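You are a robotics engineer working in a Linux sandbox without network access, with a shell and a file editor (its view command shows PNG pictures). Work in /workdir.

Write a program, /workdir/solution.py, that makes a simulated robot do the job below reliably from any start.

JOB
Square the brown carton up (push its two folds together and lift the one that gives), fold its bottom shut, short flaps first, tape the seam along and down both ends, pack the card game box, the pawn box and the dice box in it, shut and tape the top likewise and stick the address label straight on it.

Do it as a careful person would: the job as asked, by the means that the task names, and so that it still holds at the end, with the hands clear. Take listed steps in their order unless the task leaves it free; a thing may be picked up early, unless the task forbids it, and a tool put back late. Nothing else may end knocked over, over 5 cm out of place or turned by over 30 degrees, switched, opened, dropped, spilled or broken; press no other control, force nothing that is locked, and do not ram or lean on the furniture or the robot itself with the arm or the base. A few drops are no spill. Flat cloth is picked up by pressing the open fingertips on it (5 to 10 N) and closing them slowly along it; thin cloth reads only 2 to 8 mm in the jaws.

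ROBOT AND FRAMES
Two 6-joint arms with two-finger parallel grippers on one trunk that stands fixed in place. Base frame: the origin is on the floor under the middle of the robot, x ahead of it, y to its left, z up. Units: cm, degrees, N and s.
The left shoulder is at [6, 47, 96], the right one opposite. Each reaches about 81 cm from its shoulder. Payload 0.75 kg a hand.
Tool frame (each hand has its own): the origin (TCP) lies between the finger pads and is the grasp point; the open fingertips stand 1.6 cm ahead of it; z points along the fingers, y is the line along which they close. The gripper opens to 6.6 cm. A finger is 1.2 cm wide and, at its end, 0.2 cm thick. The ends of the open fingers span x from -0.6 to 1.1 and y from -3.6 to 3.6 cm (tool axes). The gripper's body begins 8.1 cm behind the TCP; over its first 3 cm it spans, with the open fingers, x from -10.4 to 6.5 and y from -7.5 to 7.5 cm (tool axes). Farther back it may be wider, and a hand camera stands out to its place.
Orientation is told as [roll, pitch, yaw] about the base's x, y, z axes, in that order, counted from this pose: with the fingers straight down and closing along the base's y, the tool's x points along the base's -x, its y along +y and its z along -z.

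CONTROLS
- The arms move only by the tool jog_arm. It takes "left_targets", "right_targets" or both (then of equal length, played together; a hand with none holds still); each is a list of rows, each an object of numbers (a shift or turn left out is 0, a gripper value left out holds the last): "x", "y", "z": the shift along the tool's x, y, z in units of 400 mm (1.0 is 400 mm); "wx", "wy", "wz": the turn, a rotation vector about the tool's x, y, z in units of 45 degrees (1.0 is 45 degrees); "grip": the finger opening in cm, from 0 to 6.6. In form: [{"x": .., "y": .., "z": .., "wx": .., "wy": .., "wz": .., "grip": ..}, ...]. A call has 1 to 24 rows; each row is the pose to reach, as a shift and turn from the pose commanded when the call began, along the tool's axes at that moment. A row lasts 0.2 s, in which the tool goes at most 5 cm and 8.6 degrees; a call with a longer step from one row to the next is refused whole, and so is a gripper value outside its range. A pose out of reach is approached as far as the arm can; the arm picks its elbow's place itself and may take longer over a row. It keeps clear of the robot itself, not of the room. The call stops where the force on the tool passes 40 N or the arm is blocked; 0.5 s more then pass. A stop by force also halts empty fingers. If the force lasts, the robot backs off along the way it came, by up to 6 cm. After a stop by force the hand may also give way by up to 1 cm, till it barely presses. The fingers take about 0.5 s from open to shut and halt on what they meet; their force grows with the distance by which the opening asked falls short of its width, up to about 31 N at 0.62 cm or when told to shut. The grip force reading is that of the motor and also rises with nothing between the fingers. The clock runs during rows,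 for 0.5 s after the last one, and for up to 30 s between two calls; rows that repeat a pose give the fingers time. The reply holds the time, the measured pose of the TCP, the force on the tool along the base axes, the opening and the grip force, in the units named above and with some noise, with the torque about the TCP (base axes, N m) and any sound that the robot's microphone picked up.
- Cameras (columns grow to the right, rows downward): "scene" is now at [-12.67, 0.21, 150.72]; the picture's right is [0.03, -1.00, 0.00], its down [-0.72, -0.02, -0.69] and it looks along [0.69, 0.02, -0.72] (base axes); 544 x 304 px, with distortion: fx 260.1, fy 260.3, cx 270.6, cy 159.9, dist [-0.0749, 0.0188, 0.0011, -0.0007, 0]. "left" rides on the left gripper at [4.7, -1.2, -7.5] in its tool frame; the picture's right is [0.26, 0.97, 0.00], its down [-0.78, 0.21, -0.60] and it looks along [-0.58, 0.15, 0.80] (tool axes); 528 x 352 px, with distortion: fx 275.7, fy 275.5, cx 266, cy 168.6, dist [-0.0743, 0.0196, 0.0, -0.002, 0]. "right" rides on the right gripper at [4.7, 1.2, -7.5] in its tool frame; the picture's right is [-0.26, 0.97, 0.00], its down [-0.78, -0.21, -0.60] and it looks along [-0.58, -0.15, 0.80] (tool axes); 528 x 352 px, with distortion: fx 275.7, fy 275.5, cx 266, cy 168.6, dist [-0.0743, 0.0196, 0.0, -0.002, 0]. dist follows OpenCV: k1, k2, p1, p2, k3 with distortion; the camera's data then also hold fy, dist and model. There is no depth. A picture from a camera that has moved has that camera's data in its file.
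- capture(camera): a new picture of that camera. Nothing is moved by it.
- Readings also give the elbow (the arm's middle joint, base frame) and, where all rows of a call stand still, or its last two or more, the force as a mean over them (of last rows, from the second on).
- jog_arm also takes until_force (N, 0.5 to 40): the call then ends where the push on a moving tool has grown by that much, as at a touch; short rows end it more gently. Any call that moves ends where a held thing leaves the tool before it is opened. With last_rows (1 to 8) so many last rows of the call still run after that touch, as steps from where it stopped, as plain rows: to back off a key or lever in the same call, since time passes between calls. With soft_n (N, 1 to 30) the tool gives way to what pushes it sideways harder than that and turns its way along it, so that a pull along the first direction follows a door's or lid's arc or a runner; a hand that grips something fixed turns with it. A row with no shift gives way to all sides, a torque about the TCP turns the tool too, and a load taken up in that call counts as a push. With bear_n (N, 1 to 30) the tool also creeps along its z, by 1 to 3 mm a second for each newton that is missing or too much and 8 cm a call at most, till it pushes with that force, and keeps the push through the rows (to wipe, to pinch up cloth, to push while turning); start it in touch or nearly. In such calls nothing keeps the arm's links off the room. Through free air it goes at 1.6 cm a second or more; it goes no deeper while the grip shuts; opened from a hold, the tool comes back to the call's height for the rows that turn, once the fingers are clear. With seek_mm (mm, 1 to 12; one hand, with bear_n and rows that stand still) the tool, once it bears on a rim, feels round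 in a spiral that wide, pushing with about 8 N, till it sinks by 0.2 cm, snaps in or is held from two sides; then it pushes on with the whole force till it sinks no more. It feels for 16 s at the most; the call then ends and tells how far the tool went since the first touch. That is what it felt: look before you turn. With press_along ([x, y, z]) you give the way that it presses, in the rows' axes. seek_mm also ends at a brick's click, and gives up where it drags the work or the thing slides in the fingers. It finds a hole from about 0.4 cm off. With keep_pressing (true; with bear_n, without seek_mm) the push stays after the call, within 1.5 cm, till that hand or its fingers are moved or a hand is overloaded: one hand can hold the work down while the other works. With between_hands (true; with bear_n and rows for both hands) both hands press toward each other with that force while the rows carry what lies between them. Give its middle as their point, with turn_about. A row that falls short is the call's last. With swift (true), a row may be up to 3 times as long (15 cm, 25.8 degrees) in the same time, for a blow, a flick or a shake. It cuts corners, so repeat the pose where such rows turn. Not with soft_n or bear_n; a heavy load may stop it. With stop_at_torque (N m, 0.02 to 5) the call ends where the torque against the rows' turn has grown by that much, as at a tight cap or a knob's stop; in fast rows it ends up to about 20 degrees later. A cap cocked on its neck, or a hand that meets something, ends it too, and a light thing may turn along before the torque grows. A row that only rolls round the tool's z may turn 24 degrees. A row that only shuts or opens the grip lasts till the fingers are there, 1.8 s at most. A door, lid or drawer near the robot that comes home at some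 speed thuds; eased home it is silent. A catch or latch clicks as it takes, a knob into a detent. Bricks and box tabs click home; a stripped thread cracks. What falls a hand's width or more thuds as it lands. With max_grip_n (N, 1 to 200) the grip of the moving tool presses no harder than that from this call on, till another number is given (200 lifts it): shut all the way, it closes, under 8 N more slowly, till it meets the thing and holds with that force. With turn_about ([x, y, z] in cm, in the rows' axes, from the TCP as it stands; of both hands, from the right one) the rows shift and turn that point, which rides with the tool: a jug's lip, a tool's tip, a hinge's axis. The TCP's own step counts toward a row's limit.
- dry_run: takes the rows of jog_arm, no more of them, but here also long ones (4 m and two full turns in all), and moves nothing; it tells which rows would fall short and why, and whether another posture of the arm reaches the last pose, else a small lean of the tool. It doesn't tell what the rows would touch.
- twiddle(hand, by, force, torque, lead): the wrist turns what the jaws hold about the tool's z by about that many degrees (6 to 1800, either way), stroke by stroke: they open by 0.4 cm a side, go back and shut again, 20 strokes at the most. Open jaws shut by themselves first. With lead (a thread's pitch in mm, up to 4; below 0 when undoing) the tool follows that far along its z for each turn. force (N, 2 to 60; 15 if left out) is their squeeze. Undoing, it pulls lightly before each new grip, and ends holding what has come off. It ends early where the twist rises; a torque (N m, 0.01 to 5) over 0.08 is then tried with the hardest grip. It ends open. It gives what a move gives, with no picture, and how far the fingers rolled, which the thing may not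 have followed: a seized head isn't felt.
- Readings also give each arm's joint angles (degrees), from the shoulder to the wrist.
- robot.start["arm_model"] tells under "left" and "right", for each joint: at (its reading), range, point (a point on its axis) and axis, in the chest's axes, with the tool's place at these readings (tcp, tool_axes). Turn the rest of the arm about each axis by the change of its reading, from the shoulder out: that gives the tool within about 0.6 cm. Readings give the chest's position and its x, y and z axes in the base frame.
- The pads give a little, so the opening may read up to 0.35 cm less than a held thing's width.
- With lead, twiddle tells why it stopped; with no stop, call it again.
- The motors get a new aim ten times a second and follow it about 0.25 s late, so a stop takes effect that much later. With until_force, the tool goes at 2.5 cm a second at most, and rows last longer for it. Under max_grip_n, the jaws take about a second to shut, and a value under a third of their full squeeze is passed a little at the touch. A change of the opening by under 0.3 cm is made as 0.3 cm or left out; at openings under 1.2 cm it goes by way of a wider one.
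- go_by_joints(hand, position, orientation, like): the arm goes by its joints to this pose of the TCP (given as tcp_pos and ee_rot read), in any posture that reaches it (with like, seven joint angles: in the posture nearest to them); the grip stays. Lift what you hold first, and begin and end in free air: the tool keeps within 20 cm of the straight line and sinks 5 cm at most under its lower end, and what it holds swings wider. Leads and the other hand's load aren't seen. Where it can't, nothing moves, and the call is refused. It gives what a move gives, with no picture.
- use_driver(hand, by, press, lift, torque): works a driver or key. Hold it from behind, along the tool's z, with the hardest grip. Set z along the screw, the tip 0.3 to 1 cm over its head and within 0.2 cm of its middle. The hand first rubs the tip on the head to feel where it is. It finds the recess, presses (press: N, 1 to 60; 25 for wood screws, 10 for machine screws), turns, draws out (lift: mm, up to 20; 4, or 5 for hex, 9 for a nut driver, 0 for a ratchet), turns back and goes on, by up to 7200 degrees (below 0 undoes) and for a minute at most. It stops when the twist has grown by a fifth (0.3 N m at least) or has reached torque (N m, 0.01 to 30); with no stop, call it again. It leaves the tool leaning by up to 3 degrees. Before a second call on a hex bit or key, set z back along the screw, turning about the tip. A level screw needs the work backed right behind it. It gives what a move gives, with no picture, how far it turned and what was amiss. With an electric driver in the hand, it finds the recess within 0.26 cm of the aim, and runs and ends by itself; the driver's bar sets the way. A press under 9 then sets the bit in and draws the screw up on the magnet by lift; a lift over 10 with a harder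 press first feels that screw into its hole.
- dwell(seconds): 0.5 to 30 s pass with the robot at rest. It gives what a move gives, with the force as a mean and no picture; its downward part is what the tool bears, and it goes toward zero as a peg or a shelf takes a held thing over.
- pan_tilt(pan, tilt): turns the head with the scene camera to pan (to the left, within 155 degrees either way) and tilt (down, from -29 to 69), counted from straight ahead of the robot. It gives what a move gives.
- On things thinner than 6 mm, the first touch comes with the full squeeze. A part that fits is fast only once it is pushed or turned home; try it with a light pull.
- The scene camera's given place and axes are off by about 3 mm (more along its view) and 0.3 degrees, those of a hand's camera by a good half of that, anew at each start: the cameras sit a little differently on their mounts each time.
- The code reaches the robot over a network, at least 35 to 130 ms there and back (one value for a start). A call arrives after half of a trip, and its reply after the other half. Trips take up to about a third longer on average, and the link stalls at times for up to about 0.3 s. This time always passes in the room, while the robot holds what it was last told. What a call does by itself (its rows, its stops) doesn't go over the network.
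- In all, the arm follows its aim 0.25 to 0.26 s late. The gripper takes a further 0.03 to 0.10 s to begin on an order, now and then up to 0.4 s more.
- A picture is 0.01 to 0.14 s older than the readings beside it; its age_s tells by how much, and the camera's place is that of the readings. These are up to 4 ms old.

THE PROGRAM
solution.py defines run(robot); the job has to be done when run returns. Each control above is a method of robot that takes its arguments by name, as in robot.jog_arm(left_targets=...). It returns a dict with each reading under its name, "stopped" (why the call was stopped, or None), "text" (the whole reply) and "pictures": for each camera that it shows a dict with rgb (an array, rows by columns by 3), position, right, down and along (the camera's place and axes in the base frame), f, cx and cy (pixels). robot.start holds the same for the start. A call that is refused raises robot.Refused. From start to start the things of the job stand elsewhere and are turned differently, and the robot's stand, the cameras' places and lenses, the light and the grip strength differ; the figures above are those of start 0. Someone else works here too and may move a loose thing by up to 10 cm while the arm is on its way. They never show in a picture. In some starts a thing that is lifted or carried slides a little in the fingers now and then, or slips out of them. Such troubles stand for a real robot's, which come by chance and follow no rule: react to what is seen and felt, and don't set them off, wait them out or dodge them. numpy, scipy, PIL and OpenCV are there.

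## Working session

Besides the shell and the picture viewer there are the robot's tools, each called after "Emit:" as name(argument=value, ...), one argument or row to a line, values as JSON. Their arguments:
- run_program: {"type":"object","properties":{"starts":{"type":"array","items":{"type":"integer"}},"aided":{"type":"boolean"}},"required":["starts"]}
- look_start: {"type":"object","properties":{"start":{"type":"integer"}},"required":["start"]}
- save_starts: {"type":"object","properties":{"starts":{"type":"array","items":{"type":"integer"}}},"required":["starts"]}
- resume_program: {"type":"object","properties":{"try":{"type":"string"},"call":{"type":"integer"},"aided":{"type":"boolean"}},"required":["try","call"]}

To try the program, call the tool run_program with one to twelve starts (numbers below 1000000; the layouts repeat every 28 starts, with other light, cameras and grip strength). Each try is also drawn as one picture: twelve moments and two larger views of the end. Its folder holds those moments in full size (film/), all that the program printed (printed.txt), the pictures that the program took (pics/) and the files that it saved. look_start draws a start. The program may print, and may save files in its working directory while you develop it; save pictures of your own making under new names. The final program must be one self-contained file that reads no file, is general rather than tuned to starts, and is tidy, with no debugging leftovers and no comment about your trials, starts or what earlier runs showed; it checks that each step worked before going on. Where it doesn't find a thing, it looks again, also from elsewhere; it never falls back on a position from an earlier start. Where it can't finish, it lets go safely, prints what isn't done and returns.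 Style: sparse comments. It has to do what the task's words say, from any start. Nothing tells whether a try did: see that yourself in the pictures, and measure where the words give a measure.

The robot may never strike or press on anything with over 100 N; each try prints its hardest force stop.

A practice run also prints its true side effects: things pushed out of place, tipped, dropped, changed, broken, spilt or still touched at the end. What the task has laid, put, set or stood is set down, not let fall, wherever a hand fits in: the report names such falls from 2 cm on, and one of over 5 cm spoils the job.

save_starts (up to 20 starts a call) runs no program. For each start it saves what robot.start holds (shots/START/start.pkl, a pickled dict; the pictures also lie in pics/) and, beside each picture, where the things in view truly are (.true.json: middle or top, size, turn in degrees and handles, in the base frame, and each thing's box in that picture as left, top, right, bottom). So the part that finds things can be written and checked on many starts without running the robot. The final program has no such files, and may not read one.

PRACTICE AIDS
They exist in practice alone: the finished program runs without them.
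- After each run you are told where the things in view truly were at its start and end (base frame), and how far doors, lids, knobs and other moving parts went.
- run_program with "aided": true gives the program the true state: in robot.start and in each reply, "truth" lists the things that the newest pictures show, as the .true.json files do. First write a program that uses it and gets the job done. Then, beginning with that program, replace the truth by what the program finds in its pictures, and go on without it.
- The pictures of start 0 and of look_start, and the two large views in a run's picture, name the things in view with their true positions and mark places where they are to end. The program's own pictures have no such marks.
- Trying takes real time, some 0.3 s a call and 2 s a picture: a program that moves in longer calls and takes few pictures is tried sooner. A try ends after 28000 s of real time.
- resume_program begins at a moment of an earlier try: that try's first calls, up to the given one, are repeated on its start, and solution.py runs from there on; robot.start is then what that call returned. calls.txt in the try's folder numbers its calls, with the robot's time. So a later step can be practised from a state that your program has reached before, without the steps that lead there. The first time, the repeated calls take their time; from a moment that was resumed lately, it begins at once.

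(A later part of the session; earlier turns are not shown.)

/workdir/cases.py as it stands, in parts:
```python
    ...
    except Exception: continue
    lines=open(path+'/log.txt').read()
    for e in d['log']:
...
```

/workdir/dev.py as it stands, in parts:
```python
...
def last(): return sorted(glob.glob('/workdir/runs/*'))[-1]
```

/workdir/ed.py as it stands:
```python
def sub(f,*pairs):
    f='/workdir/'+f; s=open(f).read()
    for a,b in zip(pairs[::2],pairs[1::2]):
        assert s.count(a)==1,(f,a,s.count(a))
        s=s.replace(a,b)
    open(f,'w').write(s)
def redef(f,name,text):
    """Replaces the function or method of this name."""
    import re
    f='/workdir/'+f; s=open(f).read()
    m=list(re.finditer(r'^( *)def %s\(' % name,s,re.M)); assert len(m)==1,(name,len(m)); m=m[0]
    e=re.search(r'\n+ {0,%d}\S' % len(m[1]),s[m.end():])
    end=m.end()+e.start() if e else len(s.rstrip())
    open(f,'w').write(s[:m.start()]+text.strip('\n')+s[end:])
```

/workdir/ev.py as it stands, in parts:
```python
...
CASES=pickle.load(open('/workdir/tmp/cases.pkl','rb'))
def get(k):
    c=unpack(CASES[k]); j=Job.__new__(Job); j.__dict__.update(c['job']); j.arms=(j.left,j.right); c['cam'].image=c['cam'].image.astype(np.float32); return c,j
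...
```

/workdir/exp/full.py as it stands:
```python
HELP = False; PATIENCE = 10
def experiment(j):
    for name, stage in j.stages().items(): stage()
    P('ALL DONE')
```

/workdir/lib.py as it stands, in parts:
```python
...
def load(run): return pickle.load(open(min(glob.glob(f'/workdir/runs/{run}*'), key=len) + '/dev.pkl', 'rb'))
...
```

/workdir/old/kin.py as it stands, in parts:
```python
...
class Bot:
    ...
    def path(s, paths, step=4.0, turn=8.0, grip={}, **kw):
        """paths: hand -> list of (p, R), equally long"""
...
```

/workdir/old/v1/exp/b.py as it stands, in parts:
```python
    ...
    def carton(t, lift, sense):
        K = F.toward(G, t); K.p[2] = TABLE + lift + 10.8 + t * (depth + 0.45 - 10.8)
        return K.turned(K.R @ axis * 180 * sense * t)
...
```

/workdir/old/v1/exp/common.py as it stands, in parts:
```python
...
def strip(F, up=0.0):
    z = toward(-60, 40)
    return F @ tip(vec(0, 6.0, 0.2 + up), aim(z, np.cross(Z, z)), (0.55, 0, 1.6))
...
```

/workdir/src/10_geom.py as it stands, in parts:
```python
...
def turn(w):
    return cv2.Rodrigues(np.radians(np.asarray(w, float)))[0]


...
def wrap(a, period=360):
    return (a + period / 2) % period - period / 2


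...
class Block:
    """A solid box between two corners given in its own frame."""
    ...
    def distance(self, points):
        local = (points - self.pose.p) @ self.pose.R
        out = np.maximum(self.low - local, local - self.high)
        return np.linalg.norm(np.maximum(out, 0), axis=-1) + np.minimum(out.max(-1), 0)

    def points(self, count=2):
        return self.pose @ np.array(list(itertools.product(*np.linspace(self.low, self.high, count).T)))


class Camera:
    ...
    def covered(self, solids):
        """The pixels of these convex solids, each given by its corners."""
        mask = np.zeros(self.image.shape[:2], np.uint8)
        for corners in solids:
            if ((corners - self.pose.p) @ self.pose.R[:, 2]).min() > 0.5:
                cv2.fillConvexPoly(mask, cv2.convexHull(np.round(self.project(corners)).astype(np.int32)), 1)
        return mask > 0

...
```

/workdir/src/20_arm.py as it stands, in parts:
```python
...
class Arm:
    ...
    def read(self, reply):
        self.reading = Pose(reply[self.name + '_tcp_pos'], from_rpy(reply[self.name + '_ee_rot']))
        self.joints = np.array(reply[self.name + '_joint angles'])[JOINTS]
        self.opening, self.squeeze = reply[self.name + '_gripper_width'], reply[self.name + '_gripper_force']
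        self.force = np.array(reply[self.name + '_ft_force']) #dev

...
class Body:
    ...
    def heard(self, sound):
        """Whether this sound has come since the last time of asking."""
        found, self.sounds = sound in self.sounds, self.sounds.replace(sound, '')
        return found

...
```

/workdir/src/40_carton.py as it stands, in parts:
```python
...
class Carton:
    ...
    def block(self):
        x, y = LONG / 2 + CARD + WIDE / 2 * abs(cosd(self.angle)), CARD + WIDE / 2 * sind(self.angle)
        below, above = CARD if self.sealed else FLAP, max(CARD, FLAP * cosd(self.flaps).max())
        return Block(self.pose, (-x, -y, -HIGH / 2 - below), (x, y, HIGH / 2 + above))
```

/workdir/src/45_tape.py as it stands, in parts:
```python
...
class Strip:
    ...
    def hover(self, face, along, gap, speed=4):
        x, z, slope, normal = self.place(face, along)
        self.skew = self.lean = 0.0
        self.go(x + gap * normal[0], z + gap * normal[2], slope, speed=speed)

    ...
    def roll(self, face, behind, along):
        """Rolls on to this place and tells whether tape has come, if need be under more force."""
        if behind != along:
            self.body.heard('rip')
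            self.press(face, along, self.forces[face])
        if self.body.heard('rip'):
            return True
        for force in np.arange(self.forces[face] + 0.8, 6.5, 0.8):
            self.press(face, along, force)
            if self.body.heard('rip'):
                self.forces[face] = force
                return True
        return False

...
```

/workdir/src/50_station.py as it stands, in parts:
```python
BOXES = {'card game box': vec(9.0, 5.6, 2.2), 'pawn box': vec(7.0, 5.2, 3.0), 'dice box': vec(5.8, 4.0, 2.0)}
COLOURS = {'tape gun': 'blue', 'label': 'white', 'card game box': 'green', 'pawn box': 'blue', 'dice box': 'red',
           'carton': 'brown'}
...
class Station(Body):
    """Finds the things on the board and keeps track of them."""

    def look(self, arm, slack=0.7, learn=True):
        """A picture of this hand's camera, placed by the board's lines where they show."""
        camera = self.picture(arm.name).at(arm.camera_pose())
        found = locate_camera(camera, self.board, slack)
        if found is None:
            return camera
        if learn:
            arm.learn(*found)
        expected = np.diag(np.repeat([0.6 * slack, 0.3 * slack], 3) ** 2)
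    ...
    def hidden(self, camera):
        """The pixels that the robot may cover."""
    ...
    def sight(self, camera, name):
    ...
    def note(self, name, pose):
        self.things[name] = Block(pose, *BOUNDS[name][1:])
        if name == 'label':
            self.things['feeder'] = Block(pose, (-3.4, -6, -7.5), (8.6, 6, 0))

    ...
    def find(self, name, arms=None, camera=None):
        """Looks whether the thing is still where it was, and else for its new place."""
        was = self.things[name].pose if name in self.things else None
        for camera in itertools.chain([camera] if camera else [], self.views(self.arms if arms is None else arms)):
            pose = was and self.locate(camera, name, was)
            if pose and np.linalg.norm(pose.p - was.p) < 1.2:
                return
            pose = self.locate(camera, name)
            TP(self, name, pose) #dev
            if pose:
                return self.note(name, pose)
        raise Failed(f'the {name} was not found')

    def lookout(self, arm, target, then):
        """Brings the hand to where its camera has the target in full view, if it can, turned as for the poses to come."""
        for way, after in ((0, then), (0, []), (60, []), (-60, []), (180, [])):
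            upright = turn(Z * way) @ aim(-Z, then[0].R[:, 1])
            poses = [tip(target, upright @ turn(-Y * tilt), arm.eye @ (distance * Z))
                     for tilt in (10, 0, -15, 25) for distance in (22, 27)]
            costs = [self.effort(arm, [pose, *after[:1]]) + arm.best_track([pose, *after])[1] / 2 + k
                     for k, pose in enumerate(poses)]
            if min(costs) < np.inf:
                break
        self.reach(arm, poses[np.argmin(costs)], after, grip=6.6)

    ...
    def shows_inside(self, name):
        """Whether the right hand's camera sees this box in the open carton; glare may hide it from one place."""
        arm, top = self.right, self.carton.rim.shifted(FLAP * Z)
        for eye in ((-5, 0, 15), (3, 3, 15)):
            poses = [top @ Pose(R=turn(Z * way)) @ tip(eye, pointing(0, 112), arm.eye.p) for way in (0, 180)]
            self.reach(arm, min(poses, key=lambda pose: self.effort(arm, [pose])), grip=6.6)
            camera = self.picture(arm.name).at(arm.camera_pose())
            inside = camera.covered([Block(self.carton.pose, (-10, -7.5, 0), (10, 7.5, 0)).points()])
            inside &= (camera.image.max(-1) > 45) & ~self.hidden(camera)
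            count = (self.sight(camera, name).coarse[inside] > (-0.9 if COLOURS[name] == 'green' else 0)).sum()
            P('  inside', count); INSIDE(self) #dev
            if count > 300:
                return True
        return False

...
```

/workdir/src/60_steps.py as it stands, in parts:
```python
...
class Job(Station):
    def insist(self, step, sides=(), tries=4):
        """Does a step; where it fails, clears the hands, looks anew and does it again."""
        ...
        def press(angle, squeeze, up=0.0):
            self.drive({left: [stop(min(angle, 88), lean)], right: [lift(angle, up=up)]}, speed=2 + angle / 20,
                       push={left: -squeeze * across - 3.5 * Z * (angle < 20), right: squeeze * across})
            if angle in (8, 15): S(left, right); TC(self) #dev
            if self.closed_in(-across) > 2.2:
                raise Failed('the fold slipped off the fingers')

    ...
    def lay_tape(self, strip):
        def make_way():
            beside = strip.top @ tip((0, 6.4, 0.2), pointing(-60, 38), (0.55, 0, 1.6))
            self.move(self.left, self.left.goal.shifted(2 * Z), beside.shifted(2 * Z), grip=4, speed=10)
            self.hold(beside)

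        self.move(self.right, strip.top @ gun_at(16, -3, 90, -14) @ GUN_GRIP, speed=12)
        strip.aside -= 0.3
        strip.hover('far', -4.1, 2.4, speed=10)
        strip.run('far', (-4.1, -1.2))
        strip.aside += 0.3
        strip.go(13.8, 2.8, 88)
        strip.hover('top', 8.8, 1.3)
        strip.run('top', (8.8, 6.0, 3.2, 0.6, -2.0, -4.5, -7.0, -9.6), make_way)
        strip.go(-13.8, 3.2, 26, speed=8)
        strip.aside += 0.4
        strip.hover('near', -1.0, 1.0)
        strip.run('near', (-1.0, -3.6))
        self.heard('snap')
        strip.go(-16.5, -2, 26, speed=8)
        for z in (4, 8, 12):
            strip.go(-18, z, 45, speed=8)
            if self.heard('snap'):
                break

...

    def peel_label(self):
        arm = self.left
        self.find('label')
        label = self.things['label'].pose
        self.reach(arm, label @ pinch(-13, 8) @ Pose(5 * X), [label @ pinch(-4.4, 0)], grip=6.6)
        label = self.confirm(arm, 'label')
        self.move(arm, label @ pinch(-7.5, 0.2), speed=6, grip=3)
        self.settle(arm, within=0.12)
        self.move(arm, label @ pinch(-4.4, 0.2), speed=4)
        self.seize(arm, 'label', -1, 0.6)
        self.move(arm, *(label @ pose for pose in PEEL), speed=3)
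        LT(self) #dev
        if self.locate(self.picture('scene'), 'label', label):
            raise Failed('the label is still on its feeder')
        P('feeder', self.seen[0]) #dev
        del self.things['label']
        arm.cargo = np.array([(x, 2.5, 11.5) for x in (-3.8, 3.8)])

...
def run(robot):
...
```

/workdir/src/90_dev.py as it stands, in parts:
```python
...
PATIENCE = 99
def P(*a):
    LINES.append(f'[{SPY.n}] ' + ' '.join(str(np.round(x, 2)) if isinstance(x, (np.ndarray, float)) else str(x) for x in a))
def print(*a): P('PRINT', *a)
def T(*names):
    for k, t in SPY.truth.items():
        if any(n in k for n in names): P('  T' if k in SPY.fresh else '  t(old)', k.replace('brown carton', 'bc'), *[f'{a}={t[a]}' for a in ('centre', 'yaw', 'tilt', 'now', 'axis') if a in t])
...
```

```bash
cd /workdir && python3 - <<'E'
from ed import *
sub('src/45_tape.py','''        if behind != along:
            self.body.heard('rip')
            self.press(face, along, self.forces[face])
''','''        if behind != along:
            if face == 'top':
                self.body.heard('rip')
            self.press(face, along, self.forces[face])
''')
sub('src/60_steps.py','''        strip.hover('near', -1.0, 1.0)
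        strip.run('near', (-1.0, -3.6))''','''        strip.hover('near', -0.9, 1.0)
        strip.run('near', (-0.9, -3.3))''')
sub('src/50_station.py','''    """Finds the things on the board and keeps track of them."""
''','''    """Finds the things on the board and keeps track of them."""
    vain_looks = 0
''','''            upright = turn(Z * way) @ aim''','''            upright = turn(Z * (way + (0, 45, -45)[self.vain_looks % 3])) @ aim''',
'''        if pose:
            self.note(name, pose)
        slack = 2''','''        self.vain_looks = 0 if pose or close else self.vain_looks + 1
        if pose:
            self.note(name, pose)
        slack = 2''')
E
cat > tmp/i.py <<'E'
import sys; sys.path.insert(0,'/workdir')
from ev import *
I,O=[],[]
for k in range(len(CASES)):
    if CASES[k]['kind']!='inside': continue
    c,j=get(k); cam=c['cam']
    isin={n:j.carton.block().distance(c['true'][n].p+Z)<0 for n in BOXES}
    if isin['dice box']: continue
    inside = cam.covered([Block(j.carton.pose, (-10, -7.5, 0), (10, 7.5, 0)).points()]) & ~j.hidden(cam)
    e=j.sight(cam,'pawn box').coarse[inside]; mx=cam.image[inside].max(-1); mn=cam.image[inside].min(-1)
    (I if isin['pawn box'] else O).append([((e>0)&(mx>45)).sum(),((e>0.45)&(mx>45)).sum(),((e>0)&(mx>45)&(mn<130)).sum(),((e>-0.5)&(mx>45)&(mn<110)).sum(),((e>0)&(mx>30)&(mn<130)).sum()])
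print(np.sort(I,0)[:8].T); print(np.sort(O,0)[-5:].T)
E
python3 tmp/i.py
```

```text
[[ 941 1096 1249 1341 1354 1368 1368 1380]
 [ 814  952  993 1022 1144 1181 1206 1264]
 [ 287  933 1049 1069 1154 1219 1227 1247]
 [ 161  774 1040 1062 1134 1144 1177 1180]
 [ 311 1250 1436 1461 1471 1493 1506 1548]]
[[178 217 375 465 484]
 [  0   0   0   0 145]
 [  0   0   0   0   0]
 [  4  11  15 371 759]
 [  0   0   0   0   0]]
```

```bash
cd /workdir && python3 - <<'E'
from ed import *
sub('src/50_station.py',"(-0.9 if COLOURS[name] == 'green' else 0)","(-0.9 if COLOURS[name] == 'green' else 0.45)")
E
cat > exp/pk.py <<'E'
HELP=False; PATIENCE=3
def experiment(j):
    name = next(n for n in BOXES if n in j.things)
    j.vain_looks = 1 if name == 'pawn box' else 0
    j.insist(partial(j.pack, name)); T('address')
    P('OK')
E
./mk exp/pk.py 087_start62 276 | tail -6; NODRY=1 ./mk exp/pk.py "087_start62:276 087_start66:228" 0
```

```text
ok time 54
left [ -13.  -33.  104. -122.  -36.  -13.] [ 46.  37. 132.  -2.  97.  84.]
right [-17. -31.  63. -17.  50. -80.] [ 57.  47. 114.  24. 105. -12.]
```

Emit:
resume_program(
  try="087_start62",
  call=276,
  aided=true,
)

```text
start 62: the program ran to its end; ended at 567 s after 50 calls; force stops 0; side effects: none; picture: runs/088_start62/film.png
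truly, at the start (base frame, cm): brown carton middle [44.6, -4.2, 76.1], turned -83.0 degrees; card game box middle [32.9, 15.3, 77.0], turned 49.0 degrees; brown carton inside top [40.2, -4.7, 84.2], turned -83.0 degrees; pawn box middle [43.5, 25.5, 77.4], turned 27.0 degrees; dice box middle [27.5, 28.3, 76.9], turned -156.0 degrees; address label middle [52.3, 24.4, 83.4], turned -83.0 degrees; label feeder middle [54.9, 24.7, 79.6], turned -83.0 degrees; brown carton left bottom flap middle [35.6, -2.2, 76.7], turned to 0.0 degrees (shut 90.0, open 0.0); brown carton front bottom flap middle [35.6, -5.3, 76.1], turned to 0.0 degrees (shut 90.0, open 0.0); brown carton back bottom flap middle [37.4, -21.1, 77.0], turned to 0.0 degrees (shut 90.0, open 0.0); brown carton left wall middle [44.3, -1.2, 76.7], turned to 2.0 degrees (shut 90.0, open 0.0); packing board middle [47.6, -11.9, 75.4], turned -83.0 degrees; brown carton back wall middle [46.5, -20.1, 77.0], turned to 178.0 degrees (shut 90.0, open 0.0); brown carton left top flap middle [53.0, -0.2, 76.7], turned to 0.0 degrees (shut 90.0, open 0.0); brown carton front top flap middle [53.7, -3.1, 76.1], turned to 0.0 degrees (shut 90.0, open 0.0); brown carton back top flap middle [55.6, -19.0, 77.0], turned to 0.0 degrees (shut 90.0, open 0.0)
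truly, at the end (base frame, cm): brown carton middle [34.9, -24.2, 81.1], turned 92.0 degrees; card game box middle [47.8, -23.8, 77.7], turned 7.0 degrees; pawn box middle [41.2, -24.5, 78.1], turned 2.0 degrees; dice box middle [27.5, 28.3, 76.9], turned -156.0 degrees; address label middle [52.3, 24.4, 83.4], turned -83.0 degrees; brown carton left top flap middle [43.4, -35.4, 89.9], turned to -0.0 degrees (shut 90.0, open 0.0); brown carton front top flap middle [34.8, -24.2, 90.3], turned to -1.5 degrees (shut 90.0, open 0.0); brown carton left wall middle [43.4, -35.4, 81.1], turned to 92.1 degrees (shut 90.0, open 0.0); brown carton left bottom flap middle [43.4, -31.3, 76.5], turned to 90.0 degrees (shut 90.0, open 0.0); blue tape gun middle [51.2, -43.3, 78.8], turned 17.0 degrees; brown carton back top flap middle [51.3, -24.3, 90.3], turned to -1.4 degrees (shut 90.0, open 0.0)
truly, parts that move: brown carton left bottom flap turns from 90 (shut) to 0 (open) degrees: 0 at the start, 0 to 160.5 on the way, 90 at the end; brown carton front bottom flap turns from 90 (shut) to 0 (open) degrees: 0 at the start, 0 to 90.5 on the way, 90.3 at the end; brown carton back bottom flap turns from 90 (shut) to 0 (open) degrees: 0 at the start, -2.6 to 90.5 on the way, 90.3 at the end; brown carton left wall turns from 90 (shut) to 0 (open) degrees: 2 at the start, 2 to 135 on the way, 92.1 at the end; brown carton back wall turns from 90 (shut) to 0 (open) degrees: 178 at the start, 45 to 178 on the way, 87.9 at the end; brown carton left top flap turns from 90 (shut) to 0 (open) degrees: 0 at the start, 0 to 0 on the way, -0 at the end; brown carton front top flap turns from 90 (shut) to 0 (open) degrees: 0 at the start, -2.8 to 1.6 on the way, -1.5 at the end;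 brown carton back top flap turns from 90 (shut) to 0 (open) degrees: 0 at the start, -1.8 to 2.9 on the way, -1.4 at the end
```

```bash
cd /workdir && cat > knocks <<'E'
#!/usr/bin/env python3
import sys; sys.path.insert(0,'/workdir')
from lib import *
for path in sorted(p for a in sys.argv[1:] for p in glob.glob(f'/workdir/runs/{a}_start*')):
    run=os.path.basename(path); last={}; out=[]; peeled=False; lines=open(path+'/log.txt').read()
    first={k:min([int(n) for n in re.findall(r'\[(\d+)\] +see %s q'%k,lines) if int(n)>60 and load(run)['pics'].get(int(n),'s')[0] in('left','right')],default=9999) for k in BOXES}
    for e in load(run)['log']:
        peeled|='peel_label' in e['fn']
        for k,t in e['truth'].items():
            if 'carton' in k or 'gun' in k or (k=='address label' and peeled) or e['n']>first.get(k,9999): continue
            p=np.array(t['centre'])
            if k in last and np.linalg.norm(p-last[k])>0.35: out.append(f"{e['n']} {k} {np.round(p-last[k],1)} {' '.join(e['fn'][:3])}"); last[k]=p
            last.setdefault(k,p)
    g=[t for e in load(run)['log'] for k,t in e['truth'].items() if 'tape gun' in k]
    away=np.linalg.norm(np.subtract(g[0]['centre'],g[-1]['centre']))
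    if away>2.5 or abs(wrap(g[0]['yaw']-g[-1]['yaw']))>10: out.append(f"gun {away:.1f} {g[0]['yaw']-g[-1]['yaw']}")
    F=max((np.linalg.norm(e[h+'_ft_force']),e['n'],h,' '.join(e['fn'][:3])) for e in load(run)['log'] for h in('left','right') if h+'_ft_force' in e)
    if F[0]>28: out.append(f'force {F[0]:.0f} {F[1:]}')
    if out: print(run,re.sub(' +',' ',' | '.join(out[:6])))
E
chmod +x knocks; ./knocks 074 075 080 083 087
```

```text
075_start30 23 pawn box [-0.1 0.6 0. ] set_up insist square_up
075_start34 274 address label [0.4 0. 1.2] relay pick move | 321 address label [-0.4 0. -1.2] put_in relay put
080_start32 23 pawn box [0.1 0.4 0. ] set_up insist square_up
080_start38 21 pawn box [1.8 0.8 0. ] square_up reach move | 22 pawn box [2.8 1.2 0. ] set_up insist square_up | 23 pawn box [0.4 0.2 0. ] set_up insist square_up
083_start45 force 35 (66, 'left', 'close_end insist fold_short_flaps')
083_start47 393 address label [0.1 0. 0.6] relay pick move | 394 address label [-0.1 0. -0.6] reach travel jump | gun 2.6 4.0
087_start58 23 pawn box [0. 0.5 0. ] set_up insist square_up
087_start59 force 33 (32, 'left', 'insist square_up press')
087_start60 21 pawn box [1.1 5.6 0. ] square_up reach move | 23 pawn box [0.6 3. 0. ] set_up insist square_up | 296 address label [0.8 0.1 1.6] relay pick move | 297 address label [-0.8 -0.1 -1.6] put_in relay reach
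087_start62 286 address label [0.5 0.1 1.3] relay pick move | 507 label feeder [0.7 0.1 0. ] insist stick_label peel_label | 507 packing board [0.3 0.2 0. ] insist stick_label peel_label
087_start63 force 28 (25, 'left', 'insist square_up press')
```

```bash
cd /workdir
sed -i 's/near f5.4 y0.0/near f5.4 y0.4/; s/"G roller\\|/"G roller\\|gun (\\|SOUND\\|lowest\\|^.[0-9]*. at \\|/' lqq; cat lqq; ./mk exp/full.py && ./dryall | grep -v "^1[0-9][0-9] right\|finger finger fold_long" | grep -v "^== " | cut -c1-200 | tail
```

```text
#!/bin/bash
for d in runs/$1_start*; do ./lq $(basename $d) | grep -v "G roller\|gun (\|SOUND\|lowest\|^.[0-9]*. at \|C?\|real time\|^$\|shift\|\] top f\|boxes c\|address label" | sed -E 's/(far|near) (f\S+) sk\S+ sl\S+ (y\S+)/\1 \2 \3/' | grep -v "\] \(far f4.8 y-0.3\|near f5.4 y0.4\)" | cut -c1-170; done
33 left pawn box 1.1 cam insist square_up press
```

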